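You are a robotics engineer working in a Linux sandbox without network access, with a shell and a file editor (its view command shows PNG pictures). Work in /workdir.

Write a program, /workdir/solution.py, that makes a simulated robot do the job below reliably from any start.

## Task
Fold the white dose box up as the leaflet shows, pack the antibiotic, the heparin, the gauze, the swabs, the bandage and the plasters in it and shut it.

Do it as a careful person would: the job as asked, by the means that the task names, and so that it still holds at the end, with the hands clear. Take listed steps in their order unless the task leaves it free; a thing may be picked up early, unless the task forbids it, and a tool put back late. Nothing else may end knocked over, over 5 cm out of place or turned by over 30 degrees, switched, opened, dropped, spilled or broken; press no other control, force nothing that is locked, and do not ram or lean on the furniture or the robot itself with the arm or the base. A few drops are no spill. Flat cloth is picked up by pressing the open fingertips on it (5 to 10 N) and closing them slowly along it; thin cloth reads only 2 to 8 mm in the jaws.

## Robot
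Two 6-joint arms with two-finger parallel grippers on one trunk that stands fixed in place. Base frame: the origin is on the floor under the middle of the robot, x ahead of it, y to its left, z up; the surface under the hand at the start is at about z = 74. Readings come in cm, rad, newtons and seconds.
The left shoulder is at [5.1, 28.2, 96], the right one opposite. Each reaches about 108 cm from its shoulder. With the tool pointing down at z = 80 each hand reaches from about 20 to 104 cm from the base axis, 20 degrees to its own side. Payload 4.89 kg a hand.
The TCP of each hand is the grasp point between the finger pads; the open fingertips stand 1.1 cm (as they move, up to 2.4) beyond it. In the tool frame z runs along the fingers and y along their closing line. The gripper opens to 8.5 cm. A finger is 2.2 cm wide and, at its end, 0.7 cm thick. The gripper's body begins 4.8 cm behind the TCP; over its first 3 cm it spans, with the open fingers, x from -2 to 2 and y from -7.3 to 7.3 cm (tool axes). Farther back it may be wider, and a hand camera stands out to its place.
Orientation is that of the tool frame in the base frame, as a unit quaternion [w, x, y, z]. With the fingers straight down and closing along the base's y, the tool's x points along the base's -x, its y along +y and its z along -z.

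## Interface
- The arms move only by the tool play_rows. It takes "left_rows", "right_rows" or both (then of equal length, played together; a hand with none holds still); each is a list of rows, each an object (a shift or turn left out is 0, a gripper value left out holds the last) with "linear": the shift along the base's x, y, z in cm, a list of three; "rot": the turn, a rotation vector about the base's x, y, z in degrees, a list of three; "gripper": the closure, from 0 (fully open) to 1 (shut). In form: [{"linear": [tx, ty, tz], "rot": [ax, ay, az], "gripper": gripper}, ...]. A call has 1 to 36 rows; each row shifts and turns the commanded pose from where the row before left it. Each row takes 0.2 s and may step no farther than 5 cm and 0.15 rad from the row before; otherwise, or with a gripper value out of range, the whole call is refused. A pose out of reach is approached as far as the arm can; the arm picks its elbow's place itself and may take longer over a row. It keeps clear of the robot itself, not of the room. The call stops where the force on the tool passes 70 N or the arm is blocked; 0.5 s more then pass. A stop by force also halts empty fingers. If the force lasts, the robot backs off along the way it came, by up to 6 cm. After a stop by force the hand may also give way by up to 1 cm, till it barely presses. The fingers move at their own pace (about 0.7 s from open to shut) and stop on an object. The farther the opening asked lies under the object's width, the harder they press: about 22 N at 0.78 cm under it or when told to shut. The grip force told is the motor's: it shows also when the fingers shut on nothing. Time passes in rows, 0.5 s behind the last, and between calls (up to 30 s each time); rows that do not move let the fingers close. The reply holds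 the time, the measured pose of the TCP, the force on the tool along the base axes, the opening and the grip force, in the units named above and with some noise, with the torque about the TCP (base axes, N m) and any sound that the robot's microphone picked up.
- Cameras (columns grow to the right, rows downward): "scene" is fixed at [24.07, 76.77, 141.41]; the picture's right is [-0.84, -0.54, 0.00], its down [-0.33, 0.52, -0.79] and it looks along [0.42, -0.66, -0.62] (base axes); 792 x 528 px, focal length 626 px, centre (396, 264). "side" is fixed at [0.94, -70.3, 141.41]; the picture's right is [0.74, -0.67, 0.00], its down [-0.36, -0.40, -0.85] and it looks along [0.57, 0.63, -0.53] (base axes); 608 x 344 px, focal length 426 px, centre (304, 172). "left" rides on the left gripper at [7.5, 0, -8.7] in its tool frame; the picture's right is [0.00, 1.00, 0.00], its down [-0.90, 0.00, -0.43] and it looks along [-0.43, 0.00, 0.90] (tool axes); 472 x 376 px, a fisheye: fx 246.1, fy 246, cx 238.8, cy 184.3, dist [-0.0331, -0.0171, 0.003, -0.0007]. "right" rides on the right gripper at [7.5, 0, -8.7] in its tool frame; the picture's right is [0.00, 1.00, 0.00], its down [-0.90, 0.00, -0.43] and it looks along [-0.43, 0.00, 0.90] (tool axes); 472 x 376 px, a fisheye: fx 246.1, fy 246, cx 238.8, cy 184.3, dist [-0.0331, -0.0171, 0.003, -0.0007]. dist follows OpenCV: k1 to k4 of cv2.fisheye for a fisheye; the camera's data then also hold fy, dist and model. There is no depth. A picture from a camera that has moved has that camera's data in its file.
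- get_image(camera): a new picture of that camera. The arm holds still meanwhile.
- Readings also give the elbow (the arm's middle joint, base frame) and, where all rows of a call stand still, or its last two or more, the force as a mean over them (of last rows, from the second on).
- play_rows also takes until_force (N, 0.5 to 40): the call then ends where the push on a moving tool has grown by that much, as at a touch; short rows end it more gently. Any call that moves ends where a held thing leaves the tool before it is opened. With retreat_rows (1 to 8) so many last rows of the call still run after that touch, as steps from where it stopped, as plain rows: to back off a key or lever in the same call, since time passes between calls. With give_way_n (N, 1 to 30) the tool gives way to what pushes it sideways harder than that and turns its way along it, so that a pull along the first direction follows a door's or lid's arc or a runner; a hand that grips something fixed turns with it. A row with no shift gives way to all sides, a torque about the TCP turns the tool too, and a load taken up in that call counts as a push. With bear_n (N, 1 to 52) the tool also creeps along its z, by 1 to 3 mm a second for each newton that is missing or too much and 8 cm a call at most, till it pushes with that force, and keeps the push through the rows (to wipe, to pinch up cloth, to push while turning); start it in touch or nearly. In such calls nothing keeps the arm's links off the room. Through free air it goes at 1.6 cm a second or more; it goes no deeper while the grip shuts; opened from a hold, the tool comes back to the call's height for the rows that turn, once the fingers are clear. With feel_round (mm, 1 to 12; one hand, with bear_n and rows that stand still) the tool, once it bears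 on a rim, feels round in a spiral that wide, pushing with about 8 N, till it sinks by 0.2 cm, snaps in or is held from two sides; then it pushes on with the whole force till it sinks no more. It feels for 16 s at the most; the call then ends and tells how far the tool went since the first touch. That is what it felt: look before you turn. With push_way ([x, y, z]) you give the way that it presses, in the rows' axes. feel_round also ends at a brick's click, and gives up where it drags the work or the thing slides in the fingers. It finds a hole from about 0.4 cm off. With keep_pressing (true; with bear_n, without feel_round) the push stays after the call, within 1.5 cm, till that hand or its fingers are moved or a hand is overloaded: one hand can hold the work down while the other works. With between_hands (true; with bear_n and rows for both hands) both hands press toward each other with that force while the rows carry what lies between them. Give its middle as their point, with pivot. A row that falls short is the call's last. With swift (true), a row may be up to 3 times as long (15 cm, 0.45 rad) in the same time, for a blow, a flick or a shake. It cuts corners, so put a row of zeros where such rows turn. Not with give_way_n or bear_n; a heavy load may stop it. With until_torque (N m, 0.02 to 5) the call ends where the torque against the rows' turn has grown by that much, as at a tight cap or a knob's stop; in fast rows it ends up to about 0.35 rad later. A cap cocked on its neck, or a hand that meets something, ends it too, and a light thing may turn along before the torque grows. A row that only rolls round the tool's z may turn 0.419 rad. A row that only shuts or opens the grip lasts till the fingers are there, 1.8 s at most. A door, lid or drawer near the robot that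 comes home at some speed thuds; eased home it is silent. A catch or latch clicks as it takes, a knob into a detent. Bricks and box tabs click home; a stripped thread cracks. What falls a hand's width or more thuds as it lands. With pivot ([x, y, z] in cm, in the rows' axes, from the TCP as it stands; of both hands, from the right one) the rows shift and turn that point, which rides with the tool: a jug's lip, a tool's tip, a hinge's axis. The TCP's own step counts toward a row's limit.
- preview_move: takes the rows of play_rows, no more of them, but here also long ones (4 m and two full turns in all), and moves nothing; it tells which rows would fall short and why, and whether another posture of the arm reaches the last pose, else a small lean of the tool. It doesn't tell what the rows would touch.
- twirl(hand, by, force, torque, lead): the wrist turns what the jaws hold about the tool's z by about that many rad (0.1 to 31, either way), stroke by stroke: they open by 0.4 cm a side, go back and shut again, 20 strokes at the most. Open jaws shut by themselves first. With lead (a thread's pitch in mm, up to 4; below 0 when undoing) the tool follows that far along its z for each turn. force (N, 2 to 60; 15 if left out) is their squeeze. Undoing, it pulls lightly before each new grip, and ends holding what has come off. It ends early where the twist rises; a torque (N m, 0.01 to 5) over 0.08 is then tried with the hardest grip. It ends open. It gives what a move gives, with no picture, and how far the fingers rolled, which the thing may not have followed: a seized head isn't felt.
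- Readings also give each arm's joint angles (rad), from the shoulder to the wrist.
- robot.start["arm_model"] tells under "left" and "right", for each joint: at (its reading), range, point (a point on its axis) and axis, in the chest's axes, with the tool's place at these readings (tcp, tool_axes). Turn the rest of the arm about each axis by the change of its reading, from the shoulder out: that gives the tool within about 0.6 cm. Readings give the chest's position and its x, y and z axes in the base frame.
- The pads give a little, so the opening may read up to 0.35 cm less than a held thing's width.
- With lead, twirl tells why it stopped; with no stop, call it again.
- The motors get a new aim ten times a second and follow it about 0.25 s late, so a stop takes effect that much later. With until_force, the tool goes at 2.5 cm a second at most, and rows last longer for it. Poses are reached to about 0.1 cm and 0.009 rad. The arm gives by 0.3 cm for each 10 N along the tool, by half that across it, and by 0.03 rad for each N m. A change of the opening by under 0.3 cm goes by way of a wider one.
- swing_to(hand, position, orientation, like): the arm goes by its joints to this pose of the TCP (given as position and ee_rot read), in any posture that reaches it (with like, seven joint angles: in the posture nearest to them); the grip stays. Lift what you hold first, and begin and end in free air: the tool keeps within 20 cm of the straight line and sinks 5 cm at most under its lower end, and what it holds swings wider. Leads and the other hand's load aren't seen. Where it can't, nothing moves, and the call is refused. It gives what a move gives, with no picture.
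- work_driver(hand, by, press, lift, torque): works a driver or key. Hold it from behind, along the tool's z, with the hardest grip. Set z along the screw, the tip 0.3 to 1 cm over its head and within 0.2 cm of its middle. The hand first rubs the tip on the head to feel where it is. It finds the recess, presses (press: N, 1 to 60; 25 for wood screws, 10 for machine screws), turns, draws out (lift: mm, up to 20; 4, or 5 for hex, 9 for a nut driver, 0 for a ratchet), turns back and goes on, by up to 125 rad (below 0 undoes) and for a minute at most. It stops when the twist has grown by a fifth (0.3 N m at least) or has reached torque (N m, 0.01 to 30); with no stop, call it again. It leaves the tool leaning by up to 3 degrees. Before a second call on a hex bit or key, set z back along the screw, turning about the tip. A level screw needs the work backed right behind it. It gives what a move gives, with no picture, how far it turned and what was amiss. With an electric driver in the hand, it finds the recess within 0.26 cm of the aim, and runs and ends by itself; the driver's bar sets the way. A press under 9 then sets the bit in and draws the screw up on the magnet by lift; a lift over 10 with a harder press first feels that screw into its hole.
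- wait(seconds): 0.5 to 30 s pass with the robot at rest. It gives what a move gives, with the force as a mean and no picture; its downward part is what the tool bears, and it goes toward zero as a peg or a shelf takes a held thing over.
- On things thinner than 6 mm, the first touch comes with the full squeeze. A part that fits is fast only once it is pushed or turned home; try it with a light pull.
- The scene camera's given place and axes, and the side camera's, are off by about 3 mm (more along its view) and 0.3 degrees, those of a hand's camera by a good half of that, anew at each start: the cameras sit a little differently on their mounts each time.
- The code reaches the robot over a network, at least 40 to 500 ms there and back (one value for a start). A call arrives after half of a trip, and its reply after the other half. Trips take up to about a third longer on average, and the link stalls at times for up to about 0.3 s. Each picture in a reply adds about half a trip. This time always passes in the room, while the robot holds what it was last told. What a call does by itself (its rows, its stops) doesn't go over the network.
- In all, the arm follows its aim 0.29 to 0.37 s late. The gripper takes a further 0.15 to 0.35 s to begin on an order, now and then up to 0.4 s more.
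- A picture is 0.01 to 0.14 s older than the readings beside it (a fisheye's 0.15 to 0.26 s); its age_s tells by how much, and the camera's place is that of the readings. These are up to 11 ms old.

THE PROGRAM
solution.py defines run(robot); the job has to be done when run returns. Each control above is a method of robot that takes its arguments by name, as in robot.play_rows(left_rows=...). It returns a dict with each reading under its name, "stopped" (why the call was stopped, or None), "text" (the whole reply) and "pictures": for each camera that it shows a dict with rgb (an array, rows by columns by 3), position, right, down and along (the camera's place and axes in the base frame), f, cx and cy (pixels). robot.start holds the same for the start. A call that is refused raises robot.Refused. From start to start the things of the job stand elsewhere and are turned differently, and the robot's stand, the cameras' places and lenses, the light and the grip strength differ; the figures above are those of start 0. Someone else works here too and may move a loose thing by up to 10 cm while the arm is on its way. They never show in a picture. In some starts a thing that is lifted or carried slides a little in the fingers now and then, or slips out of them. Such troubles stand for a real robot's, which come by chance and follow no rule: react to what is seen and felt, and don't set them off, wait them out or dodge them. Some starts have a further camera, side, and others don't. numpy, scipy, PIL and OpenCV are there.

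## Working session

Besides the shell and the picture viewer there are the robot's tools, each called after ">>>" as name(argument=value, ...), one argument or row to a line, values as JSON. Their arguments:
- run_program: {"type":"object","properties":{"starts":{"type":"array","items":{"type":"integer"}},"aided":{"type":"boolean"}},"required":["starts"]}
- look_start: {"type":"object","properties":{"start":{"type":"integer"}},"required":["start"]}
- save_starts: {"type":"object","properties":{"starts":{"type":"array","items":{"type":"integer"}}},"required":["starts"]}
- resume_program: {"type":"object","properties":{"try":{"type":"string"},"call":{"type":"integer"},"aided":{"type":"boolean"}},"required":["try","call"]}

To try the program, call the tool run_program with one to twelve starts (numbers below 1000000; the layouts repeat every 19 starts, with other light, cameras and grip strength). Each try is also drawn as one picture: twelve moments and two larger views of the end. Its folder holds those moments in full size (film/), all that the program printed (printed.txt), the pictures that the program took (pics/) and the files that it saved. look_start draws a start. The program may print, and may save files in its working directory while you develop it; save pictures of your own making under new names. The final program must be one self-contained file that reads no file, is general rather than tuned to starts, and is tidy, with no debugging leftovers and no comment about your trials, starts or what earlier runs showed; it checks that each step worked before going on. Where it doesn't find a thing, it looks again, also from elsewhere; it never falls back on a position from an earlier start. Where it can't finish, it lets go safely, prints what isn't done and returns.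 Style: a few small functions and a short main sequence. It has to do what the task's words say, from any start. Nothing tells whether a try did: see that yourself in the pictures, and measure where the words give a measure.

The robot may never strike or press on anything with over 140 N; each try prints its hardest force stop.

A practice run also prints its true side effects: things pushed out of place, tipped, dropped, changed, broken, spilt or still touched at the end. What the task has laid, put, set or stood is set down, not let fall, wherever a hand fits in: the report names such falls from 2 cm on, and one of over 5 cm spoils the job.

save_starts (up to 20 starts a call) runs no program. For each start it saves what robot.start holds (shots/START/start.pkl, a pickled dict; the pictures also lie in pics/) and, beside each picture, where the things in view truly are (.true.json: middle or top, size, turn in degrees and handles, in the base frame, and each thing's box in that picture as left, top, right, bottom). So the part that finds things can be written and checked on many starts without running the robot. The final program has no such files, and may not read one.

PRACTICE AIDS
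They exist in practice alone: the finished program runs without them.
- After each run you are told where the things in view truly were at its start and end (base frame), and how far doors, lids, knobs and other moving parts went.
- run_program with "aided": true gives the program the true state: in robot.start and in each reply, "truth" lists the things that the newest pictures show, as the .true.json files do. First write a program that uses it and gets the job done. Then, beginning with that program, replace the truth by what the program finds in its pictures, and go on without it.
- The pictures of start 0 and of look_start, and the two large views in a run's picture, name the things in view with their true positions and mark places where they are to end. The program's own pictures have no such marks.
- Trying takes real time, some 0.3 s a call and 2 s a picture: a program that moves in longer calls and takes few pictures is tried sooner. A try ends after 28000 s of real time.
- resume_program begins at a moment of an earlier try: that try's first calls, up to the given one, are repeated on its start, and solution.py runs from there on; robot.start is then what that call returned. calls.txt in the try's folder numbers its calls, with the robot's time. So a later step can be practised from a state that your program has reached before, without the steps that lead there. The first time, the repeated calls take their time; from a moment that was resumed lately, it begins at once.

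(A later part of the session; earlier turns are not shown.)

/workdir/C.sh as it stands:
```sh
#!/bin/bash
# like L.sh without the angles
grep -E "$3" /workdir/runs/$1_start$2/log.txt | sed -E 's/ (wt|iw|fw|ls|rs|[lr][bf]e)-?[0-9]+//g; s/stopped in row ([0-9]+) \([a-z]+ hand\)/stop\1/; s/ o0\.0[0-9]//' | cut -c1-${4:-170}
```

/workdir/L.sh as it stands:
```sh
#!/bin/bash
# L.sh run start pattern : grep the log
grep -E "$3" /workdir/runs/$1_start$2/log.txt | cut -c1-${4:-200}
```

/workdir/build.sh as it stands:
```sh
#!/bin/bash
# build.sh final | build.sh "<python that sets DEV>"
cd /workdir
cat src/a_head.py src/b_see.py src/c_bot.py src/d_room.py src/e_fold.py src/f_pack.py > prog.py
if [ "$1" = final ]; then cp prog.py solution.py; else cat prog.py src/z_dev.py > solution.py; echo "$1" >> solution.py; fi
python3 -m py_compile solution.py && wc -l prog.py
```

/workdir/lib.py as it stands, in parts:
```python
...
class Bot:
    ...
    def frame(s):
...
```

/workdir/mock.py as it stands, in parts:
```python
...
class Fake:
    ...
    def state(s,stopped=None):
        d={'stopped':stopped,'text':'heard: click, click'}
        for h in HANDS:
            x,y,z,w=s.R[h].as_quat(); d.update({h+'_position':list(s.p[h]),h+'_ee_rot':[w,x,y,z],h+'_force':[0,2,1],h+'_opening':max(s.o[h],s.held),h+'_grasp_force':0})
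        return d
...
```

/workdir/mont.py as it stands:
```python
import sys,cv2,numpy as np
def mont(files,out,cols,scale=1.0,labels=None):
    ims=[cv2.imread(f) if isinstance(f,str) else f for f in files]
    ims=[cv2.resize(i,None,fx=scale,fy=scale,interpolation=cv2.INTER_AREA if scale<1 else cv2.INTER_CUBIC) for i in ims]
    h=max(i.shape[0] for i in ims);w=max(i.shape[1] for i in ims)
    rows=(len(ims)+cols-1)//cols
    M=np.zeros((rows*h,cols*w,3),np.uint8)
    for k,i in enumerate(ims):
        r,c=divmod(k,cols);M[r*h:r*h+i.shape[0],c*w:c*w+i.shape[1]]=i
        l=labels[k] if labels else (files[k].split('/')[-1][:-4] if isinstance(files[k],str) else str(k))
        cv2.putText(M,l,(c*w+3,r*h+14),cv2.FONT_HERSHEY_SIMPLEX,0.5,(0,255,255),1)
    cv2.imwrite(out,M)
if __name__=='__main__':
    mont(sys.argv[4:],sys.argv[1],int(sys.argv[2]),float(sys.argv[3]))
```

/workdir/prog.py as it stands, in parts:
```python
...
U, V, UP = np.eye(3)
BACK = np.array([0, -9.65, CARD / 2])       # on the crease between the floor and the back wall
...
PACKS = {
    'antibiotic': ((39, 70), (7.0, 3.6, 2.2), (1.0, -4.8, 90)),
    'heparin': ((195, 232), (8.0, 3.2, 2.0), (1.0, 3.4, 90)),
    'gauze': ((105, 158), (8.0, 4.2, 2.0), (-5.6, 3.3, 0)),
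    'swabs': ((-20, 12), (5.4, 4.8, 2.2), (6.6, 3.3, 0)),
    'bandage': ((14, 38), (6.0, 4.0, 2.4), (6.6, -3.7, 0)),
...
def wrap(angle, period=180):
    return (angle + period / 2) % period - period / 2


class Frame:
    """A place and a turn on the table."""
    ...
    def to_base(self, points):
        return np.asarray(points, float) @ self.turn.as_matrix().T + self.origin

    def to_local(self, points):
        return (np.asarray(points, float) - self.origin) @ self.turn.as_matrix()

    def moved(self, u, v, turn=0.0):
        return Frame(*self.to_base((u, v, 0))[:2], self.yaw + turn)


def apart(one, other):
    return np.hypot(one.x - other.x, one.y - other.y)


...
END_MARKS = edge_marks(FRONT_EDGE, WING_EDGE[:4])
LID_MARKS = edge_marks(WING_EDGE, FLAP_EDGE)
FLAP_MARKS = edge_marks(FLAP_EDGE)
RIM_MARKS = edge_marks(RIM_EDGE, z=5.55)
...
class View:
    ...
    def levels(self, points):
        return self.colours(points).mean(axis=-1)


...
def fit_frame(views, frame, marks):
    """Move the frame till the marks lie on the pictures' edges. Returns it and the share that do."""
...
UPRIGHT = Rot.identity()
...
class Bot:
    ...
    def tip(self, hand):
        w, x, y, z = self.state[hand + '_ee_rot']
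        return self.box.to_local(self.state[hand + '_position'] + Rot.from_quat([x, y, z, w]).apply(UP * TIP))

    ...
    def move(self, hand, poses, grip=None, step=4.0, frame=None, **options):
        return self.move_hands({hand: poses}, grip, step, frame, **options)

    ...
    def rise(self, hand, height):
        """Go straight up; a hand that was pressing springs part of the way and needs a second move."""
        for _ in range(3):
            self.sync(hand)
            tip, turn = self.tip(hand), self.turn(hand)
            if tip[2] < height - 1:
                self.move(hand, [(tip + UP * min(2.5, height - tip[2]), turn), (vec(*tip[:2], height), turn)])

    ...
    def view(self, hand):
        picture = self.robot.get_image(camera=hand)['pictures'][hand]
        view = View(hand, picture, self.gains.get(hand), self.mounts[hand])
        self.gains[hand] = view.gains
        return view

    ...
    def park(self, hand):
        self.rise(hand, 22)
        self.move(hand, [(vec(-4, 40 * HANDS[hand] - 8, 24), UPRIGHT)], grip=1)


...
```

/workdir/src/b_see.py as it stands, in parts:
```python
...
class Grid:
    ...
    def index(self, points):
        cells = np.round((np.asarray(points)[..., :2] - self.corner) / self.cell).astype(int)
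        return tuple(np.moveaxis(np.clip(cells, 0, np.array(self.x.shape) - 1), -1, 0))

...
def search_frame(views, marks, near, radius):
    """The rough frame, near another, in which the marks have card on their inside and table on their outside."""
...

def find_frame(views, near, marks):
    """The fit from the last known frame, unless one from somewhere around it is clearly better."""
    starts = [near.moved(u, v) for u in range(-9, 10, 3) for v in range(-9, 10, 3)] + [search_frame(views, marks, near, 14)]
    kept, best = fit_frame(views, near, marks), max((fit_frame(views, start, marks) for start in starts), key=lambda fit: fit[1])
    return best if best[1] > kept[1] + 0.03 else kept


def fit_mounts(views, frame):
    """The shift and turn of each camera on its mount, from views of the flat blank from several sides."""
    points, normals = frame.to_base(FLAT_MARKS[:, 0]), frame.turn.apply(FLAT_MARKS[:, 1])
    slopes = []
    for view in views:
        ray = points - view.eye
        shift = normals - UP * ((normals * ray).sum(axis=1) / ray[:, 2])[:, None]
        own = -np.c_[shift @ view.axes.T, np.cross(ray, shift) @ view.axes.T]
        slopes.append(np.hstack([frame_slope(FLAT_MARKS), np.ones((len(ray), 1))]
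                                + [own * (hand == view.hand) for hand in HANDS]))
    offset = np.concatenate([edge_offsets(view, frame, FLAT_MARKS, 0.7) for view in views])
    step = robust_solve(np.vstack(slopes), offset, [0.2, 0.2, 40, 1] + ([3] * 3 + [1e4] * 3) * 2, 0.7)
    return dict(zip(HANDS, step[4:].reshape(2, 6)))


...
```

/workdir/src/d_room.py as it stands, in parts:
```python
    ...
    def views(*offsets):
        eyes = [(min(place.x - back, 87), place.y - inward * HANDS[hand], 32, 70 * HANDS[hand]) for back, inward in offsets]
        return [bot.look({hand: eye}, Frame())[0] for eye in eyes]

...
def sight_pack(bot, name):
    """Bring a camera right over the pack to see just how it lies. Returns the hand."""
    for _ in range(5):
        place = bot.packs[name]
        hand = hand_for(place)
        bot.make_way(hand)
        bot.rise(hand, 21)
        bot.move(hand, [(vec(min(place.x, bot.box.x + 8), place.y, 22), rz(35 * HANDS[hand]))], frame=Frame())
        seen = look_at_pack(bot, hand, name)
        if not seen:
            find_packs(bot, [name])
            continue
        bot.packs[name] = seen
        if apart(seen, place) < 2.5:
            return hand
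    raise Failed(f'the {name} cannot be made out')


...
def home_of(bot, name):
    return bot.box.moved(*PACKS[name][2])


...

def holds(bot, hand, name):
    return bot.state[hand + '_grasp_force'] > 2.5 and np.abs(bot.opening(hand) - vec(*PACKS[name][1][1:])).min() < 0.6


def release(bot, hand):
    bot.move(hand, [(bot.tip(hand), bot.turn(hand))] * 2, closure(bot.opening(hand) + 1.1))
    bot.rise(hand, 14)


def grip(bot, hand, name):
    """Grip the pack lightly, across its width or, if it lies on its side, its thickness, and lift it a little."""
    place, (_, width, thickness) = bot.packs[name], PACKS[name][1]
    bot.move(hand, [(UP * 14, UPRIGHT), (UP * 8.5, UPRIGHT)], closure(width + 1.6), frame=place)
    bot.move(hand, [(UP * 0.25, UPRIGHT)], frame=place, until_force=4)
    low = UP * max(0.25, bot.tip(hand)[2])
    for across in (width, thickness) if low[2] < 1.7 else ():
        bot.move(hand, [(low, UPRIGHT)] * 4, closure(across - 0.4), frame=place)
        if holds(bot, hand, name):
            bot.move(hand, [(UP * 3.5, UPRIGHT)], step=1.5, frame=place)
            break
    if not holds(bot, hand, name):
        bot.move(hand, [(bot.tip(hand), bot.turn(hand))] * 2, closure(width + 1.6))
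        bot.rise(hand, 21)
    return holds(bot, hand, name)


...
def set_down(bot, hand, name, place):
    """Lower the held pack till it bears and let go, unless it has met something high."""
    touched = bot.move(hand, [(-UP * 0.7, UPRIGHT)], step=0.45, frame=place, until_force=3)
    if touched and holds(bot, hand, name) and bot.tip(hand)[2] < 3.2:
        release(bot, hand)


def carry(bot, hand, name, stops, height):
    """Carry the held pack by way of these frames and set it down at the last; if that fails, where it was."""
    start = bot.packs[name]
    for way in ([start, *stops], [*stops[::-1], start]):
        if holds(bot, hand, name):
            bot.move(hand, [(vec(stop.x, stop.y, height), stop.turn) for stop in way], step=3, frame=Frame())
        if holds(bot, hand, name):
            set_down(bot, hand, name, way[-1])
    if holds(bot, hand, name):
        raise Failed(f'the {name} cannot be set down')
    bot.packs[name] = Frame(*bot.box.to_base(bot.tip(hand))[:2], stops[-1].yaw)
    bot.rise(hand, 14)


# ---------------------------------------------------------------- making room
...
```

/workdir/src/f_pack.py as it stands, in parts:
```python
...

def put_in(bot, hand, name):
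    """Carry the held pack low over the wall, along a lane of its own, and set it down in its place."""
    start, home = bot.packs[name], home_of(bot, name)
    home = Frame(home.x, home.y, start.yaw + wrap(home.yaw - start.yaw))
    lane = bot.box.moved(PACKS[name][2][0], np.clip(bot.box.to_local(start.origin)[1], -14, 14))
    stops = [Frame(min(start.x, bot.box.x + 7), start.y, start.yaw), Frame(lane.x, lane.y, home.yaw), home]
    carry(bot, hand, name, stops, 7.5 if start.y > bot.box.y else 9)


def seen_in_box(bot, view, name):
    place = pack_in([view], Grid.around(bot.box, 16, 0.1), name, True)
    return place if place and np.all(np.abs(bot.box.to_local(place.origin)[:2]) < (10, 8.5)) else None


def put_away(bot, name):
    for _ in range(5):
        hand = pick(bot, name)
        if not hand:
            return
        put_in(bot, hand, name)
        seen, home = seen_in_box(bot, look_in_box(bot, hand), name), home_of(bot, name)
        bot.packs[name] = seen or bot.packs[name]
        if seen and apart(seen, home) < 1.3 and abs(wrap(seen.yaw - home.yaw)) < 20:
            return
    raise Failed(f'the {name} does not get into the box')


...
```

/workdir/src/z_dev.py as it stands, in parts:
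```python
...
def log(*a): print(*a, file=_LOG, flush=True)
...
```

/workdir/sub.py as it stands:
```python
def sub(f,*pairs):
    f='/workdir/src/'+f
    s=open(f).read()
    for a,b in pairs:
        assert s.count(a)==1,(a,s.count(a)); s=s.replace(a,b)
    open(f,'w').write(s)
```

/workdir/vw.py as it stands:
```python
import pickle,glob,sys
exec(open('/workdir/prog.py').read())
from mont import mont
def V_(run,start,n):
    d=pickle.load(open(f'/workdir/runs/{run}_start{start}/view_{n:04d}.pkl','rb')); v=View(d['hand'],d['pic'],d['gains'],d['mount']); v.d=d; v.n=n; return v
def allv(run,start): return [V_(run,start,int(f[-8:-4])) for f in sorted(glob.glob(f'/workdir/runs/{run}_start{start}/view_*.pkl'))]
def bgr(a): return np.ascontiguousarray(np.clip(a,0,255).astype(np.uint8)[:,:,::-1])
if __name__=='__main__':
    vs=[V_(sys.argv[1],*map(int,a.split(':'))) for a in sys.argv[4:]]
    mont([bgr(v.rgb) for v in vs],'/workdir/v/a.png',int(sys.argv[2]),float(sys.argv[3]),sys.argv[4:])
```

```bash
cd /workdir && ./C.sh 057 17 "." 130 | sed -n '/INJECTED heparin/,$p' | grep -E "pack #|grip|draw:62[0-3]|INJ" | head -32; echo; ./C.sh 057 0 "." 130 | sed -n '/INJECTED swabs/,/INJECTED plasters/p' | grep -E "pack #.*swabs|grip|draw:62[0-3]|INJ" | head -50
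```

```text
   INJECTED heparin at v=7.1 -> (array([1.4, 6.3, 4. ]), 'yaw', -90, 'tilt', 51)
   pack #256 heparin (64.8 16.2 83) err(1.02 1.25 -10)
   pack #259 heparin None None
   pack #263 heparin None None
   pack #263 heparin None None
   pack #263 heparin (63.4 15.3 -90) err(-0.37 0.37 -3)
#264 636.4 grip:662 l(1.33 6.96 8.37) F(0.3 -0.4 -0.5) o4.77 | err(0.20 0.14 0.0) 
#265 640.6 grip:663 l(0.83 6.42 0.35) F(0.2 -0.4 -0.3) o4.77 | err(0.20 0.14 0.0) 
#266 642.4 grip:666 l(0.99 6.70 0.41) F(0.1 -0.3 1.7) o4.26 g38 | err(0.19 -0.06 0.0) 
#267 644.1 grip:666 l(1.17 6.67 0.33) F(-0.3 -0.7 1.7) o4.21 g38 | err(0.09 -0.15 -0.1) 
#268 646.1 grip:671 l(1.18 6.66 0.23) F(0.0 0.3 0.1) o4.80 | err(0.09 -0.15 0.0) 
#269 648.2 grip:672.rise l(1.25 6.86 20.87) F(-0.8 -0.7 0.2) o4.80 | err(0.09 -0.15 0.0) 
   pack #272 heparin None None
   pack #276 heparin None None
   pack #276 heparin None None
   pack #276 heparin (63.6 15.5 -90) err(-0.07 0.52 -4)
#277 665.8 grip:662 l(1.03 6.66 8.42) F(0.8 -0.9 -0.7) o4.85 | err(0.09 -0.15 0.0) 
#278 670.0 grip:663 l(1.28 6.86 0.31) F(-0.5 -0.3 0.0) o4.85 | err(0.09 -0.15 0.0) 
#279 671.8 grip:666 l(1.25 7.03 0.33) F(0.8 -1.1 3.0) o4.22 g38 | err(0.08 -0.25 -0.3) 
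#280 673.6 grip:666 l(1.23 7.02 0.33) F(-0.5 -0.9 -0.1) o4.21 g38 | err(0.08 -0.25 -0.3) 
#281 675.3 grip:671 l(1.23 7.01 0.33) F(0.7 -0.0 0.0) o4.81 | err(0.08 -0.25 -0.3) 
#282 677.5 grip:672.rise l(1.33 7.23 21.20) F(-0.1 0.1 0.5) o4.81 | err(0.08 -0.25 -0.3) 
   pack #285 heparin None None
   pack #289 heparin None None
   pack #289 heparin None None
   pack #289 heparin (63.6 15.6 -90) err(0.04 0.47 -2)
#297 708.9 draw:620 l(1.49 6.98 8.48) F(0.1 0.2 0.2) | err(0.06 0.18 -0.1) llw99 rlw97 
#298 710.6 draw:621 l(1.44 7.08 7.05) F(0.5 -0.9 0.7) | err(0.06 0.18 -0.2) llw99 rlw97 !! stop1: F
#299 712.4 draw:622.bear4 l(1.47 7.03 7.00) F(-1.6 -1.9 4.3) | err(0.06 0.18 -0.2) llw99 rlw97 
#300 714.4 draw:623.bear4 l(1.11 3.97 6.36) F(0.4 -0.3 -0.3) | err(0.06 0.18 -0.2) llw99 rlw97 
   pack #309 heparin (63.6 15.8 -90) err(0.01 0.77 -2)
   pack #312 heparin None None

   INJECTED swabs at v=-26.9 -> (array([  7.1, -27. ,   3.6]), 'yaw', 52, 'tilt', 44)
   pack #505 swabs None None
   pack #508 swabs None None
   pack #512 swabs None None
   pack #512 swabs None None
   pack #512 swabs (69.9 -18.7 47) err(-0.09 -0.10 -3)
#519 1078.1 draw:620 r(7.62 -27.38 9.08) F(0.3 -0.4 0.0) | err(-0.06 0.09 0.2) llw98 lf76 
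#520 1080.3 draw:621 r(7.62 -27.40 6.17) F(0.2 -1.1 0.1) | err(-0.06 0.09 0.2) llw93 lf76 !! stop1: F
#521 1081.9 draw:622.bear4 r(7.66 -27.39 5.74) F(-0.6 0.7 2.7) | err(-0.06 0.09 0.2) llw91 lf76 
#522 1084.8 draw:623.bear4 r(0.54 -22.35 4.29) F(-0.8 -0.8 0.0) | err(-0.06 0.09 0.3) rlw97 llw90 
   pack #531 swabs None None
   pack #535 swabs None None
   pack #535 swabs None None
   pack #535 swabs (70.9 -19.0 36) err(0.69 -0.41 -13)
   pack #538 swabs None None
   pack #542 swabs None None
   pack #542 swabs None None
   pack #542 swabs (70.1 -18.6 44) err(-0.14 -0.05 -5)
#549 1131.0 draw:620 r(7.96 -27.33 8.82) F(0.4 0.6 -1.1) | err(0.02 0.09 0.3) llw90 lf76 
#550 1133.3 draw:621 r(7.95 -27.38 6.06) F(-0.5 0.2 -0.2) | err(-0.08 0.09 0.3) llw85 lf76 !! stop2: F
#551 1134.9 draw:622.bear4 r(7.96 -27.33 5.58) F(-0.9 -0.3 2.6) | err(-0.08 0.09 0.3) llw82 lf76 
#552 1137.7 draw:623.bear4 r(0.76 -22.26 4.01) F(0.5 0.8 -0.3) | err(-0.08 0.09 0.2) rlw97 llw81 
   pack #561 swabs None None
   pack #565 swabs None None
   pack #565 swabs None None
   pack #565 swabs (71.1 -19.0 36) err(0.61 -0.49 -11)
   pack #568 swabs None None
   pack #572 swabs (71.6 -18.6 42) err(1.15 -0.10 -5)
   pack #572 swabs None None
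   pack #572 swabs (70.4 -18.6 41) err(-0.10 -0.06 -6)
#579 1183.6 draw:620 r(8.29 -27.13 8.79) F(-0.1 -0.3 0.6) | err(-0.07 0.12 0.3) llw81 
#580 1186.1 draw:621 r(8.21 -27.29 5.52) F(0.3 0.3 -0.3) | err(-0.07 0.12 0.3) llw80 lf76 !! stop2: F
#581 1187.7 draw:622.bear4 r(8.21 -27.24 4.91) F(-0.7 -0.3 0.5) | err(-0.07 0.12 0.3) llw80 lf76 
#582 1190.8 draw:623.bear4 r(0.61 -22.34 3.10) F(-0.1 -0.8 0.4) | err(-0.07 0.12 0.3) rlw97 llw80 
   pack #591 swabs (70.0 -18.7 26) err(0.34 -0.20 1)
   pack #594 swabs (69.8 -18.6 27) err(0.07 -0.13 2)
#595 1214.8 grip:662 r(6.56 -26.85 8.49) F(0.6 -0.6 -0.4) o6.41 | err(0.19 -0.01 0.3) llw80 lf76 rlw97 
#596 1218.9 grip:663 r(6.70 -26.99 0.35) F(-0.5 -0.0 0.0) o6.41 | err(0.19 -0.01 0.3) llw80 lf76 rlw97 
#597 1221.2 grip:666 r(6.72 -26.85 0.37) F(0.4 0.8 0.0) o4.74 g8 | err(0.19 -0.01 0.3) llw80 lf76 rlw97 
#598 1222.6 grip:668 r(6.69 -26.89 3.28) F(0.4 -1.0 -0.6) o4.74 g8 | err(0.19 -0.01 0.3) llw80 lf76 rlw97 
   pack #604 swabs (71.4 11.9 0) err(0.34 0.07 2)
#608 1246.0 grip:662 r(-6.46 -48.28 8.52) F(0.3 -1.0 0.1) o5.60 | err(0.25 -0.06 0.1) lf76 rlw97 llw80 
#609 1250.2 grip:663 r(-6.49 -48.15 0.09) F(-0.4 -0.4 0.5) o5.60 | err(0.25 -0.06 0.1) lf76 rlw97 llw80 
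#610 1251.8 grip:666 r(-6.40 -48.26 0.26) F(1.0 0.2 0.1) o3.97 g8 | err(0.25 -0.06 0.1) lf76 rlw97 llw80 
#611 1253.2 grip:668 r(-6.40 -48.30 3.54) F(0.1 0.2 -0.6) o3.97 g6 | err(0.25 -0.06 0.1) lf76 rlw97 llw80 
#621 1280.1 grip:662 r(2.32 -59.17 8.27) F(0.7 -0.1 0.4) o6.14 | err(0.19 -0.10 -0.0) lf76 llw80 
#622 1284.1 grip:663 r(2.13 -58.88 0.27) F(-0.3 -0.2 -0.1) o6.14 | err(0.19 -0.10 -0.0) lf76 llw80 
#623 1286.5 grip:666 r(2.32 -59.08 0.27) F(1.0 0.4 0.1) o4.49 g8 | err(0.19 -0.10 -0.0) lf76 llw80 
#624 1287.9 grip:668 r(2.20 -59.11 3.54) F(-0.4 -0.8 -0.3) o4.49 g8 | err(0.19 -0.10 -0.0) lf76 llw80 
#635 1309.5 grip:662 r(-0.95 -39.89 8.59) F(0.4 -0.1 0.0) o6.08 | err(0.14 -0.07 0.0) lf76 rlw97 llw80 
```

```bash
cd /workdir && cat t12.py
```

```text
from vw import *
import re,time
rng=np.random.default_rng(0); bad=0;N=0
for run,s in [('051',s) for s in (8,10,9,11,12,13)]:
    L=open(f'runs/{run}_start{s}/log.txt').read()
    for m in re.finditer(r'fit #(\d+) locate:440 \((\S+) (\S+) (\S+)\) q(\S+)',L):
        v=V_(run,s,int(m[1])); F=Frame(*map(float,m.groups()[1:4]))
        for nm,mk in dict(END=END_MARKS,LID=LID_MARKS,LID2=LID_MARKS[LID_MARKS[:,0,0]<10.5],FLAP=FLAP_MARKS,RIM=RIM_MARKS).items():
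            G,q=fit_frame([v],Frame(*v.d['box']),mk)
            if abs(q-float(m[5]))<0.006 and abs(G.x-F.x)<.07 and abs(G.y-F.y)<.07: break
        T=Frame(*v.d['true']) if v.d['true'] else G
        for pert in (0,1):
            t=time.time(); H,q2=find_frame([v],Frame(*v.d['box']).moved(*(rng.uniform(-5,5,3)*pert)),mk); N+=1
            if apart(H,G)>0.3 or q2<0.65: print(s,m[1],nm,pert,'q %.2f -> %.2f'%(q,q2),T.to_local(H.origin)[:2].round(1),'t%.1f'%(time.time()-t))
print(N)
```

```bash
cd /workdir && cat > t13.py <<'E'
from vw import *
import re,time,glob,os
def beyond(view, frame, marks):
    points = marks[:, None, 0] + np.r_[-0.25, np.linspace(0.8, 3.6, 15)][None, :, None] * marks[:, None, 1]
    level = view.levels(frame.to_base(points))
    return np.mean(level[:, 1:].max(axis=1) > 0.95 * level[:, 0])
rows=[]
for d in sorted(glob.glob('runs/051_*')+glob.glob('runs/057_*')+glob.glob('runs/055_*')):
    run,s=d[5:8],int(d.split('start')[1]); L=open(d+'/log.txt').read()
    ms=list(re.finditer(r'fit #(\d+) locate:\d+ \((\S+) (\S+) (\S+)\) q(\S+)',L)); k=0
    for m in ms:
        v=V_(run,s,int(m[1])); B=Frame(*v.d['box']); e=B.to_local(v.eye)
        if not v.d['true'] or not -1<e[1]<3: continue
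        k+=1
        if k>2 and k%4: continue
        T=Frame(*v.d['true'])
        fits=[fit_frame([v],T.moved(u,w),RIM_MARKS) for u in range(-6,7,3) for w in range(-6,7,3)]
        good=[(q,beyond(v,F,RIM_MARKS)) for F,q in fits if apart(F,T)<0.6]
        bad=[(q,beyond(v,F,RIM_MARKS),*T.to_local(F.origin)[:2]) for F,q in fits if apart(F,T)>=0.6]
        if not good: print(run,s,m[1],'no good'); continue
        g=max(good); b1=max(bad); b2=max(bad,key=lambda b:b[0]-b[1])
        rows.append((g[0]-b1[0],g[0]-g[1]-b2[0]+b2[1]))
        if rows[-1][0]<0.08 or rows[-1][1]<0.15: print(run,s,m[1],np.round(g,2),np.round(b1,2),np.round(b2,2),flush=True)
rows=np.array(rows); print(len(rows),np.percentile(rows,[0,5,25,50],axis=0).round(2))
E
time python3 t13.py
```

```text
051 10 140 [0.83 0.25] [ 0.78  0.62  0.09 -2.84] [ 0.78  0.62  0.09 -2.84]
051 12 139 [0.82 0.19] [ 0.81  0.51 -0.03 -2.78] [ 0.81  0.51 -0.03 -2.78]
051 8 179 [0.82 0.21] [ 0.76  0.6  -0.01 -3.54] [ 0.57  0.32 -3.03 -0.01]
057 14 208 [0.71 0.11] [ 0.78  0.46 -0.08 -2.84] [ 0.78  0.46 -0.09 -2.85]
057 15 125 [0.86 0.19] [ 0.82  0.49 -0.02 -3.6 ] [ 0.82  0.49 -0.02 -3.59]
057 15 307 [0.85 0.28] [ 0.85  0.65 -0.06 -2.61] [ 0.85  0.65 -0.06 -2.61]
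057 17 141 [0.64 0.18] [ 0.64  0.47 -0.06 -2.77] [ 0.57  0.36 -2.89  0.11]
057 18 156 [0.72 0.17] [ 0.75  0.46 -0.16 -2.87] [ 0.75  0.46 -0.16 -2.87]
057 18 271 [0.83 0.26] [ 0.76  0.61 -0.01 -2.73] [ 0.76  0.61 -0.01 -2.73]
70 [[-0.07  0.15]
 [ 0.01  0.24]
 [ 0.12  0.33]
 [ 0.18  0.46]]
real	0m9.500s
user	0m7.170s
sys	0m0.314s
```

```bash
cd /workdir && python3 - <<'E'
from sub import sub
b=open('src/b_see.py').read()
a=b.index('def find_frame'); c=b.index('def fit_mounts')
b=b[:a]+'''def card_beyond(view, frame, marks):
    """The share of the marks that have more card outside them, as the foot of a wall has."""
    steps = np.r_[-0.25, np.linspace(0.8, 3.6, 15)]
    level = view.levels(frame.to_base(marks[:, None, 0] + steps[None, :, None] * marks[:, None, 1]))
    return np.mean(level[:, 1:].max(axis=1) > 0.95 * level[:, 0])


def find_frame(views, near, marks):
    """The fit from the last known frame, unless one from somewhere around it is clearly better."""
    def merit(fit):
        return fit[1] - card_beyond(views[0], fit[0], marks)

    starts = [near.moved(u, v) for u in range(-9, 10, 3) for v in range(-9, 10, 3)] + [search_frame(views, marks, near, 14)]
    kept, best = fit_frame(views, near, marks), max((fit_frame(views, start, marks) for start in starts), key=merit)
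    return best if merit(best) > merit(kept) + 0.06 else kept


'''+b[c:]
open('src/b_see.py','w').write(b)
E
./build.sh "DEV={}"; cat > t12.py <<'E'
from vw import *
import re,time,glob,sys
rng=np.random.default_rng(0); bad=0;N=0
for d in sorted(sum((glob.glob(f'runs/{r}_*') for r in sys.argv[1:]),[])):
    run,s=d[5:8],int(d.split('start')[1]); L=open(d+'/log.txt').read()
    for m in re.finditer(r'fit #(\d+) locate:\d+ \((\S+) (\S+) (\S+)\) q(\S+)',L):
        v=V_(run,s,int(m[1])); F=Frame(*map(float,m.groups()[1:4])); B=Frame(*v.d['box']); e=B.to_local(v.eye)[1]
        opts=dict(RIM=RIM_MARKS) if -1<e<3 else dict(END=END_MARKS) if e>3 else dict(LID=LID_MARKS,LID2=LID_MARKS[LID_MARKS[:,0,0]<10.5],FLAP=FLAP_MARKS)
        nm,mk=min(opts.items(),key=lambda o:abs(fit_frame([v],B,o[1])[1]-float(m[5])))
        T=Frame(*v.d['true']) if v.d['true'] else F
        for pert in (0,1):
            H,q2=find_frame([v],B.moved(*(rng.uniform(-5,5,3)*pert)),mk); N+=1
            if apart(H,T)>0.6 or q2<0.6: print(run,s,m[1],nm,pert,'q %s -> %.2f'%(m[5],q2),T.to_local(H.origin)[:2].round(1),flush=True)
print(N)
E
time python3 t12.py 051 057
```

```text
1244 prog.py
051 10 187 LID 0 q 0.79 -> 0.79 [0.1 0.8]
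051 10 187 LID 1 q 0.79 -> 0.78 [-0.   0.8]
051 10 198 LID2 0 q 0.73 -> 0.73 [-0.1  0.9]
051 10 198 LID2 1 q 0.73 -> 0.73 [-0.1  0.9]
051 10 216 FLAP 0 q 0.97 -> 0.97 [0. 1.]
051 10 216 FLAP 1 q 0.97 -> 0.97 [0. 1.]
051 11 190 LID 0 q 0.78 -> 0.78 [-0.1  1. ]
051 11 190 LID 1 q 0.78 -> 0.78 [-0.1  1. ]
051 11 201 LID2 0 q 0.77 -> 0.77 [0.1 1. ]
051 11 201 LID2 1 q 0.77 -> 0.77 [0.1 1. ]
051 11 218 FLAP 0 q 1.00 -> 1.00 [0.1 1.1]
051 11 218 FLAP 1 q 1.00 -> 1.00 [0.1 1.1]
051 12 186 LID 0 q 0.73 -> 0.73 [-0.2  0.8]
051 12 186 LID 1 q 0.73 -> 0.73 [-0.2  0.8]
051 12 197 LID2 0 q 0.77 -> 0.77 [0.  0.8]
051 12 197 LID2 1 q 0.77 -> 0.77 [0.  0.8]
051 12 214 FLAP 0 q 1.00 -> 1.00 [0. 1.]
051 12 214 FLAP 1 q 1.00 -> 1.00 [-0.  1.]
051 13 240 LID 0 q 0.76 -> 0.76 [-0.2  1. ]
051 13 240 LID 1 q 0.76 -> 0.78 [-0.1  1. ]
051 13 251 LID2 0 q 0.75 -> 0.75 [0.1 0.9]
051 13 251 LID2 1 q 0.75 -> 0.75 [0.2 1. ]
051 13 269 FLAP 0 q 1.00 -> 1.00 [0.1 1.2]
051 13 269 FLAP 1 q 1.00 -> 1.00 [0.1 1.2]
051 8 226 LID 0 q 0.72 -> 0.72 [-0.2  0.8]
051 8 226 LID 1 q 0.72 -> 0.73 [0.  0.9]
051 8 237 LID2 0 q 0.78 -> 0.78 [0.2 0.9]
051 8 237 LID2 1 q 0.78 -> 0.77 [0.1 0.9]
051 8 254 FLAP 0 q 1.00 -> 1.00 [0.1 1. ]
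051 8 254 FLAP 1 q 1.00 -> 1.00 [0.1 1. ]
051 9 215 LID 0 q 0.77 -> 0.77 [-0.1  0.8]
051 9 215 LID 1 q 0.77 -> 0.78 [-0.   0.8]
051 9 226 LID2 0 q 0.77 -> 0.77 [-0.1  0.8]
051 9 226 LID2 1 q 0.77 -> 0.77 [-0.1  0.8]
051 9 271 FLAP 0 q 1.00 -> 1.00 [0.  0.9]
051 9 271 FLAP 1 q 1.00 -> 1.00 [0.1 0.9]
686
real	2m39.819s
user	2m31.367s
sys	0m0.212s
```

```bash
cd /workdir && python3 - <<'E'
from sub import sub
f=open('src/f_pack.py').read()
a=f.index('def put_in'); b=f.index('def seen_in_box')
f=f[:a]+'''def put_in(bot, hand, name):
    """Carry the held pack low and broadside over the front wall, or down the middle of the lid, to its place."""
    start, home = bot.packs[name], home_of(bot, name)
    u, v, _ = PACKS[name][2]
    level = bot.box.to_local(start.origin)[1]
    lane = [(u, min(level, 14)), (u, v)] if level > BACK[1] else [(0, max(level, -38)), (0, -6)]
    stops = [Frame(min(start.x, bot.box.x + 7), start.y, start.yaw), *(bot.box.moved(*spot) for spot in lane), home]
    return carry(bot, hand, name, [Frame(stop.x, stop.y, start.yaw + wrap(stop.yaw - start.yaw)) for stop in stops], 7.8)


'''+f[b:]
open('src/f_pack.py','w').write(f)
sub('f_pack.py',("        put_in(bot, hand, name)\n","        placed = put_in(bot, hand, name)\n"),
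("if seen and apart(seen, home) < 1.3","if placed and seen and apart(seen, home) < 1.3"),
("""            release(bot, hand)
        bot.rise(hand, 22)""","""            release(bot, hand)
        bot.park(hand)"""),
("    for _ in range(5):\n        hand = pick","    for _ in range(6):\n        hand = pick"))
sub('d_room.py',('''    if touched and holds(bot, hand, name) and bot.tip(hand)[2] < 3.2:
        release(bot, hand)
''','''    placed = touched and holds(bot, hand, name) and bot.tip(hand)[2] < 3.2
    if placed:
        release(bot, hand)
    return placed
'''),
('''    """Carry the held pack by way of these frames and set it down at the last; if that fails, where it was."""
    start = bot.packs[name]
''','''    """Carry the held pack through these frames and set it down at the last, or else where it was. False if lost."""
    start, placed = bot.packs[name], False
'''),
("            set_down(bot, hand, name, way[-1])","            placed = set_down(bot, hand, name, way[-1])"),
('''stops[-1].yaw)
    bot.rise(hand, 14)
''','''stops[-1].yaw)
    bot.rise(hand, 14)
    return placed
'''),
('''        if holds(bot, hand, name):
            bot.move(hand, [(UP * 3.5, UPRIGHT)], step=1.5, frame=place)
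            break
    if not holds''','''        if squeezes(bot, hand):
            break
    if holds(bot, hand, name):
        bot.move(hand, [(UP * 3.5, UPRIGHT)], step=1.5, frame=place)
    if not holds'''),
('''def holds(bot, hand, name):
    return bot.state[hand + '_grasp_force'] > 2.5 and np''','''def squeezes(bot, hand):
    return bot.state[hand + '_grasp_force'] > 2.5


def holds(bot, hand, name):
    return squeezes(bot, hand) and np'''))
sub('f_pack.py',("bot.state[hand + '_grasp_force'] > 2.5","squeezes(bot, hand)"))
E
sed -n '/^def squeezes/,/^# ----/p' src/d_room.py; grep -h "grip:.*g[0-9]" runs/057*/log.txt | grep -oE " g[0-9]+" | sort | uniq -c | sort -k2.2n | tr '\n' ' '
```

```text
def squeezes(bot, hand):
    return bot.state[hand + '_grasp_force'] > 2.5


def holds(bot, hand, name):
    return squeezes(bot, hand) and np.abs(bot.opening(hand) - vec(*PACKS[name][1][1:])).min() < 0.6


def release(bot, hand):
    bot.move(hand, [(bot.tip(hand), bot.turn(hand))] * 2, closure(bot.opening(hand) + 1.1))
    bot.rise(hand, 14)


def grip(bot, hand, name):
    """Grip the pack lightly, across its width or, if it lies on its side, its thickness, and lift it a little."""
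    place, (_, width, thickness) = bot.packs[name], PACKS[name][1]
    bot.move(hand, [(UP * 14, UPRIGHT), (UP * 8.5, UPRIGHT)], closure(width + 1.6), frame=place)
    bot.move(hand, [(UP * 0.25, UPRIGHT)], frame=place, until_force=4)
    low = UP * max(0.25, bot.tip(hand)[2])
    for across in (width, thickness) if low[2] < 1.7 else ():
        bot.move(hand, [(low, UPRIGHT)] * 4, closure(across - 0.4), frame=place)
        if squeezes(bot, hand):
            break
    if holds(bot, hand, name):
        bot.move(hand, [(UP * 3.5, UPRIGHT)], step=1.5, frame=place)
    if not holds(bot, hand, name):
        bot.move(hand, [(bot.tip(hand), bot.turn(hand))] * 2, closure(width + 1.6))
        bot.rise(hand, 21)
    return holds(bot, hand, name)


def pick(bot, name):
    """Take the pack up. Returns the hand, or None for one at its place in the box that the fingers cannot get at."""
    misses = 0
    for _ in range(9):
        hand = sight_pack(bot, name)
        place = bot.packs[name]
        if misses < 2 and grippable(bot, name, place.x, place.y, 0):
            if grip(bot, hand, name):
                return hand
            misses += 1
        elif bot.folded and apart(place, home_of(bot, name)) < 1.3:
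            return None
        else:
            slide(bot, hand, name)
            misses = 0
    raise Failed(f'the {name} cannot be gripped')


def set_down(bot, hand, name, place):
    """Lower the held pack till it bears and let go, unless it has met something high."""
    touched = bot.move(hand, [(-UP * 0.7, UPRIGHT)], step=0.45, frame=place, until_force=3)
    placed = touched and holds(bot, hand, name) and bot.tip(hand)[2] < 3.2
    if placed:
        release(bot, hand)
    return placed


def carry(bot, hand, name, stops, height):
    """Carry the held pack through these frames and set it down at the last, or else where it was. False if lost."""
    start, placed = bot.packs[name], False
    for way in ([start, *stops], [*stops[::-1], start]):
        if holds(bot, hand, name):
            bot.move(hand, [(vec(stop.x, stop.y, height), stop.turn) for stop in way], step=3, frame=Frame())
        if holds(bot, hand, name):
            placed = set_down(bot, hand, name, way[-1])
    if holds(bot, hand, name):
        raise Failed(f'the {name} cannot be set down')
    bot.packs[name] = Frame(*bot.box.to_base(bot.tip(hand))[:2], stops[-1].yaw)
    bot.rise(hand, 14)
    return placed


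# ---------------------------------------------------------------- making room
      1  g13       1  g17       1  g2       1  g25       1  g6       2  g39       2  g7       3  g16       3  g24       4  g33      10  g12      10  g38      17  g8      19  g9      24  g11      31  g10 
```

```bash
cd /workdir && for s in 8 14 15 17 18 0; do ./C.sh 057 $s "INJECTED|grip:.* g(1[3-9]|[23][0-9])" 90 | grep -B1 "grip:" | grep -v "^--"; done; grep -rh "broken" runs/04[45]*/*.txt | head -5 | cut -c1-200
```

```text
#325 703.9 grip:666 l(-0.04 30.87 0.46) F(0.3 -0.5 0.6) o3.58 g13 | err(0.14 -0.06 -0.0) l
   INJECTED heparin at v=11.4 -> (array([ 1.1, 12.3,  3.8]), 'yaw', 90, 'tilt', 54)
#356 765.9 grip:666 l(1.06 12.08 0.25) F(0.4 0.9 0.4) o4.23 g33 | err(0.10 -0.04 0.2) 
#357 767.4 grip:666 l(1.15 12.05 0.25) F(0.8 0.9 0.4) o4.23 g33 | err(0.10 -0.04 0.3) 
#369 792.8 grip:666 l(1.28 11.97 0.34) F(-0.2 -0.0 0.6) o4.13 g33 | err(0.10 0.06 0.3) 
#370 794.4 grip:666 l(1.15 11.94 0.37) F(-0.6 0.7 0.8) o4.07 g33 | err(0.10 0.06 -0.0) 
#235 573.4 grip:666 l(7.64 30.51 0.30) F(-0.3 0.1 -0.8) o3.56 g17 | err(0.25 0.14 -0.2) lf
#236 574.9 grip:668 l(7.47 30.32 3.64) F(0.4 -0.1 -0.6) o3.56 g16 | err(0.25 0.14 -0.2) lf
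#248 605.0 grip:666 l(-7.23 33.86 0.22) F(0.4 -0.4 0.6) o3.15 g16 | err(0.20 0.16 -0.2) lf
#249 606.6 grip:668 l(-7.25 33.98 3.35) F(0.4 1.1 -0.4) o3.15 g16 | err(0.20 0.16 -0.2) lf
   INJECTED heparin at v=7.1 -> (array([1.4, 6.3, 4. ]), 'yaw', -90, 'tilt', 51)
#266 642.4 grip:666 l(0.99 6.70 0.41) F(0.1 -0.3 1.7) o4.26 g38 | err(0.19 -0.06 0.0) 
#267 644.1 grip:666 l(1.17 6.67 0.33) F(-0.3 -0.7 1.7) o4.21 g38 | err(0.09 -0.15 -0.1) 
#279 671.8 grip:666 l(1.25 7.03 0.33) F(0.8 -1.1 3.0) o4.22 g38 | err(0.08 -0.25 -0.3) 
#280 673.6 grip:666 l(1.23 7.02 0.33) F(-0.5 -0.9 -0.1) o4.21 g38 | err(0.08 -0.25 -0.3) 
#319 750.8 grip:666 l(0.96 6.32 0.27) F(-1.0 0.2 1.1) o4.14 g39 | err(0.16 0.17 -0.3) 
#320 752.5 grip:666 l(0.97 6.35 0.29) F(-0.4 -1.3 2.9) o4.12 g38 | err(0.16 0.07 -0.3) 
#332 780.4 grip:666 l(0.84 6.50 0.25) F(0.0 0.4 0.1) o4.23 g38 | err(0.16 0.07 -0.3) 
#333 782.1 grip:666 l(1.01 6.44 0.37) F(0.7 -0.5 -0.5) o4.20 g38 | err(0.16 0.07 -0.3) 
#371 858.4 grip:666 l(0.90 6.26 0.24) F(-0.0 -0.1 0.2) o4.22 g39 | err(0.21 0.13 -0.3) 
#372 860.1 grip:666 l(0.92 6.27 0.32) F(0.2 0.2 -0.4) o4.18 g38 | err(0.21 0.13 -0.3) 
#384 887.5 grip:666 l(1.01 6.36 0.23) F(0.3 0.1 0.2) o4.20 g38 | err(0.21 0.03 0.0) 
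#385 889.3 grip:666 l(0.92 6.32 0.25) F(0.1 0.7 -0.5) o4.16 g38 | err(0.21 0.03 0.0) 
   INJECTED heparin at v=11.4 -> (array([ 1. , 12.3,  3.8]), 'yaw', -90, 'tilt', 54)
#281 682.9 grip:666 l(1.19 11.98 0.30) F(-0.1 -0.4 0.8) o4.32 g24 | err(0.00 -0.02 0.2) 
#282 684.7 grip:666 l(1.19 11.98 0.30) F(-0.1 0.2 -0.1) o4.32 g24 | err(0.00 -0.02 0.2) 
#294 712.6 grip:666 l(1.14 12.05 0.33) F(-0.2 -0.1 0.3) o4.21 g25 | err(0.00 -0.02 0.2) 
#295 714.4 grip:666 l(1.25 12.08 0.32) F(-0.2 0.4 -0.5) o4.21 g24 | err(0.01 0.08 0.3) 
```

```bash
cd /workdir && cat build.sh && wc -l src/*.py && cat S.sh && cat L.sh && cat src/a_head.py
```

```text
#!/bin/bash
# build.sh final | build.sh "<python that sets DEV>"
cd /workdir
cat src/a_head.py src/b_see.py src/c_bot.py src/d_room.py src/e_fold.py src/f_pack.py > prog.py
if [ "$1" = final ]; then cp prog.py solution.py; else cat prog.py src/z_dev.py > solution.py; echo "$1" >> solution.py; fi
python3 -m py_compile solution.py && wc -l prog.py
  126 src/a_head.py
  213 src/b_see.py
  175 src/c_bot.py
  329 src/d_room.py
  291 src/e_fold.py
  119 src/f_pack.py
  107 src/z_dev.py
 1360 total
#!/bin/bash
# summary of a run
for d in /workdir/runs/$1_start*; do f=$d/log.txt
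echo "${d##*start}: $(grep -E '^(FAILED|CRASH)' $f | cut -c1-60) pry=$(grep -c 'pry:.*bear[12][0-9]' $f) drag=$(( $(grep -c 'drag_blank.*14 ' $f)/2 )) slide=$(( $(grep -c 'slide:.*bear' $f) )) grips=$(grep -c 'set_down.*stopped' $f) tabs=$(grep -c 'seat_tabs.*bear' $f) reach=$(grep 'out of reach' $f | awk '{print $1 $3}' | tr '\n' ' ') $(python3 - $f <<'P'
import re,sys
w=[];q=[]
for l in open(sys.argv[1]):
    m=re.search(r'fit #(\d+) locate.*q([\d.]+) err\((\S+) (\S+) (\S+)\)',l)
    if m:
        n,s,u,v,y=map(float,m.groups())
        if s<0.5 or max(abs(u),abs(v))>0.35 or abs(y)>0.8: w.append('#%d q%.2f(%.1f %.1f %.1f)'%(n,s,u,v,y))
print('fits:',*w[:5])
P
) $(grep '^END' $f | grep -oE ' (lid|lid flap|back wall):[-0-9]+' | tr -d '\n')"
done
#!/bin/bash
# L.sh run start pattern : grep the log
grep -E "$3" /workdir/runs/$1_start$2/log.txt | cut -c1-${4:-200}
"""Fold the white dose box, pack the six packs in it and shut it.

Lengths are in cm, angles in degrees. The box frame has its origin under the middle of the
box's floor; U points along the front wall, away from the robot, V to the front wall.
"""
from itertools import product

import cv2
import numpy as np
from scipy.spatial.transform import Rotation as Rot

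TABLE = 74.0
CARD = 0.3
TIP = 2.4                       # from the TCP to the end of the shut fingers
PAD = (1.1, 0.7)                # half width and half thickness of the shut fingers' end
JAWS = 8.5
GIVE = 0.02                     # how far an arm yields to each newton
EYE = (7.5, 11.1)               # the hand camera: beside the fingers, above their end
HANDS = {'left': 1, 'right': -1}
U, V, UP = np.eye(3)
BACK = np.array([0, -9.65, CARD / 2])       # on the crease between the floor and the back wall
DOWN = Rot.from_quat([0, 1, 0, 0])

# Half of the flat blank's outline (u > 0), panel by panel, from the front to the lid's flap.
FRONT_EDGE = [(0, 20.85), (4.3, 20.85), (4.6, 21.15), (7.7, 21.15), (8.0, 20.85), (10.6, 20.85), (10.9, 15.65)]
SIDE_EDGE = [(11.6, 15.3), (15.3, 15.3), (16.4, 13.4), (16.5, 0), (16.4, -13.4), (15.3, -15.3), (11.6, -15.3)]
WING_EDGE = [(10.75, -15.65), (11.95, -16.0), (13.15, -17.2), (15.3, -20.4), (15.3, -31.0), (10.75, -32.7)]
FLAP_EDGE = [(10.3, -33.25), (9.1, -38.0), (0, -38.0)]
RIM_EDGE = [(0, 9.8), (11.0, 9.8), (11.0, -9.0)]
# The line on which card stands up once the box is folded and its lid lies open.
WALLS = [(-11.15, -9.4, 0), (-11.15, 9.4, 0), (11.15, 9.4, 0), (11.15, -9.4, 0), (-11.15, -9.4, 0),
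         (-10.75, -33.3, 0), (10.75, -33.3, 0), (11.15, -9.4, 0)]
# Half of the room that the blank and the fingers need on the table.
WORK_EDGE = [(0, 26), (4, 26), (12.5, 22.5), (21, 16), (21, -16), (19.5, -30), (11, -39.5), (4, -42), (0, -42)]

# Where the left camera looks from (x, y, turn): first, and when that has not shown everything.
SURVEYS = [[(52, 20, 0), (68, 42, 0)], [(42, 36, 20), (76, 52, 10)], [(66, 20, 20), (56, 58, -15)], [(50, 50, 40), (76, 34, 35)]]

# name: hue range, size, place in the box (u, v, direction of the long side)
PACKS = {
    'antibiotic': ((39, 70), (7.0, 3.6, 2.2), (1.0, -4.8, 90)),
    'heparin': ((195, 232), (8.0, 3.2, 2.0), (1.0, 3.4, 90)),
    'gauze': ((105, 158), (8.0, 4.2, 2.0), (-5.6, 3.3, 0)),
    'swabs': ((-20, 12), (5.4, 4.8, 2.2), (6.6, 3.3, 0)),
    'bandage': ((14, 38), (6.0, 4.0, 2.4), (6.6, -3.7, 0)),
    'plasters': ((240, 285), (7.5, 4.5, 1.8), (-5.6, -3.7, 0)),
}


class Failed(Exception):
    """A step that did not work and that the program cannot mend."""


# ---------------------------------------------------------------- geometry

def vec(*values):
    return np.array(values, float)


def cs(angle):
    return np.cos(np.radians(angle)), np.sin(np.radians(angle))


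def rx(angle):
    return Rot.from_euler('x', angle, degrees=True)


def ry(angle):
    return Rot.from_euler('y', angle, degrees=True)


def rz(angle):
    return Rot.from_euler('z', angle, degrees=True)


def wrap(angle, period=180):
    return (angle + period / 2) % period - period / 2


class Frame:
    """A place and a turn on the table."""

    def __init__(self, x=0.0, y=0.0, yaw=0.0):
        self.x, self.y, self.yaw = float(x), float(y), float(yaw)
        self.origin, self.turn = vec(x, y, TABLE), rz(yaw)

    def to_base(self, points):
        return np.asarray(points, float) @ self.turn.as_matrix().T + self.origin

    def to_local(self, points):
        return (np.asarray(points, float) - self.origin) @ self.turn.as_matrix()

    def moved(self, u, v, turn=0.0):
        return Frame(*self.to_base((u, v, 0))[:2], self.yaw + turn)


def apart(one, other):
    return np.hypot(one.x - other.x, one.y - other.y)


def mirrored(half):
    return np.array([(u, v, 0) for u, v in half] + [(-u, v, 0) for u, v in half[::-1]])


def edge_marks(*chains, z=CARD):
    """Points along half outlines and their mirror images, with their outward normals."""
    marks = []
    for chain in chains:
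        for a, b in zip(chain, chain[1:]):
            a, b = vec(*a, z), vec(*b, z)
            length = np.linalg.norm(b - a)
            normal = np.cross(UP, b - a) / length
            for share in (np.arange(int(length / 0.8)) + 0.5) / max(1, int(length / 0.8)):
                marks += [((a + (b - a) * share) * flip, normal * flip) for flip in ((1, 1, 1), (-1, 1, 1))]
    return np.array(marks)


BLANK = mirrored(FRONT_EDGE + SIDE_EDGE + WING_EDGE + FLAP_EDGE)
WORK = mirrored(WORK_EDGE)
FLAT_MARKS = edge_marks(FRONT_EDGE, SIDE_EDGE, WING_EDGE, FLAP_EDGE)
END_MARKS = edge_marks(FRONT_EDGE, WING_EDGE[:4])
LID_MARKS = edge_marks(WING_EDGE, FLAP_EDGE)
FLAP_MARKS = edge_marks(FLAP_EDGE)
RIM_MARKS = edge_marks(RIM_EDGE, z=5.55)
```

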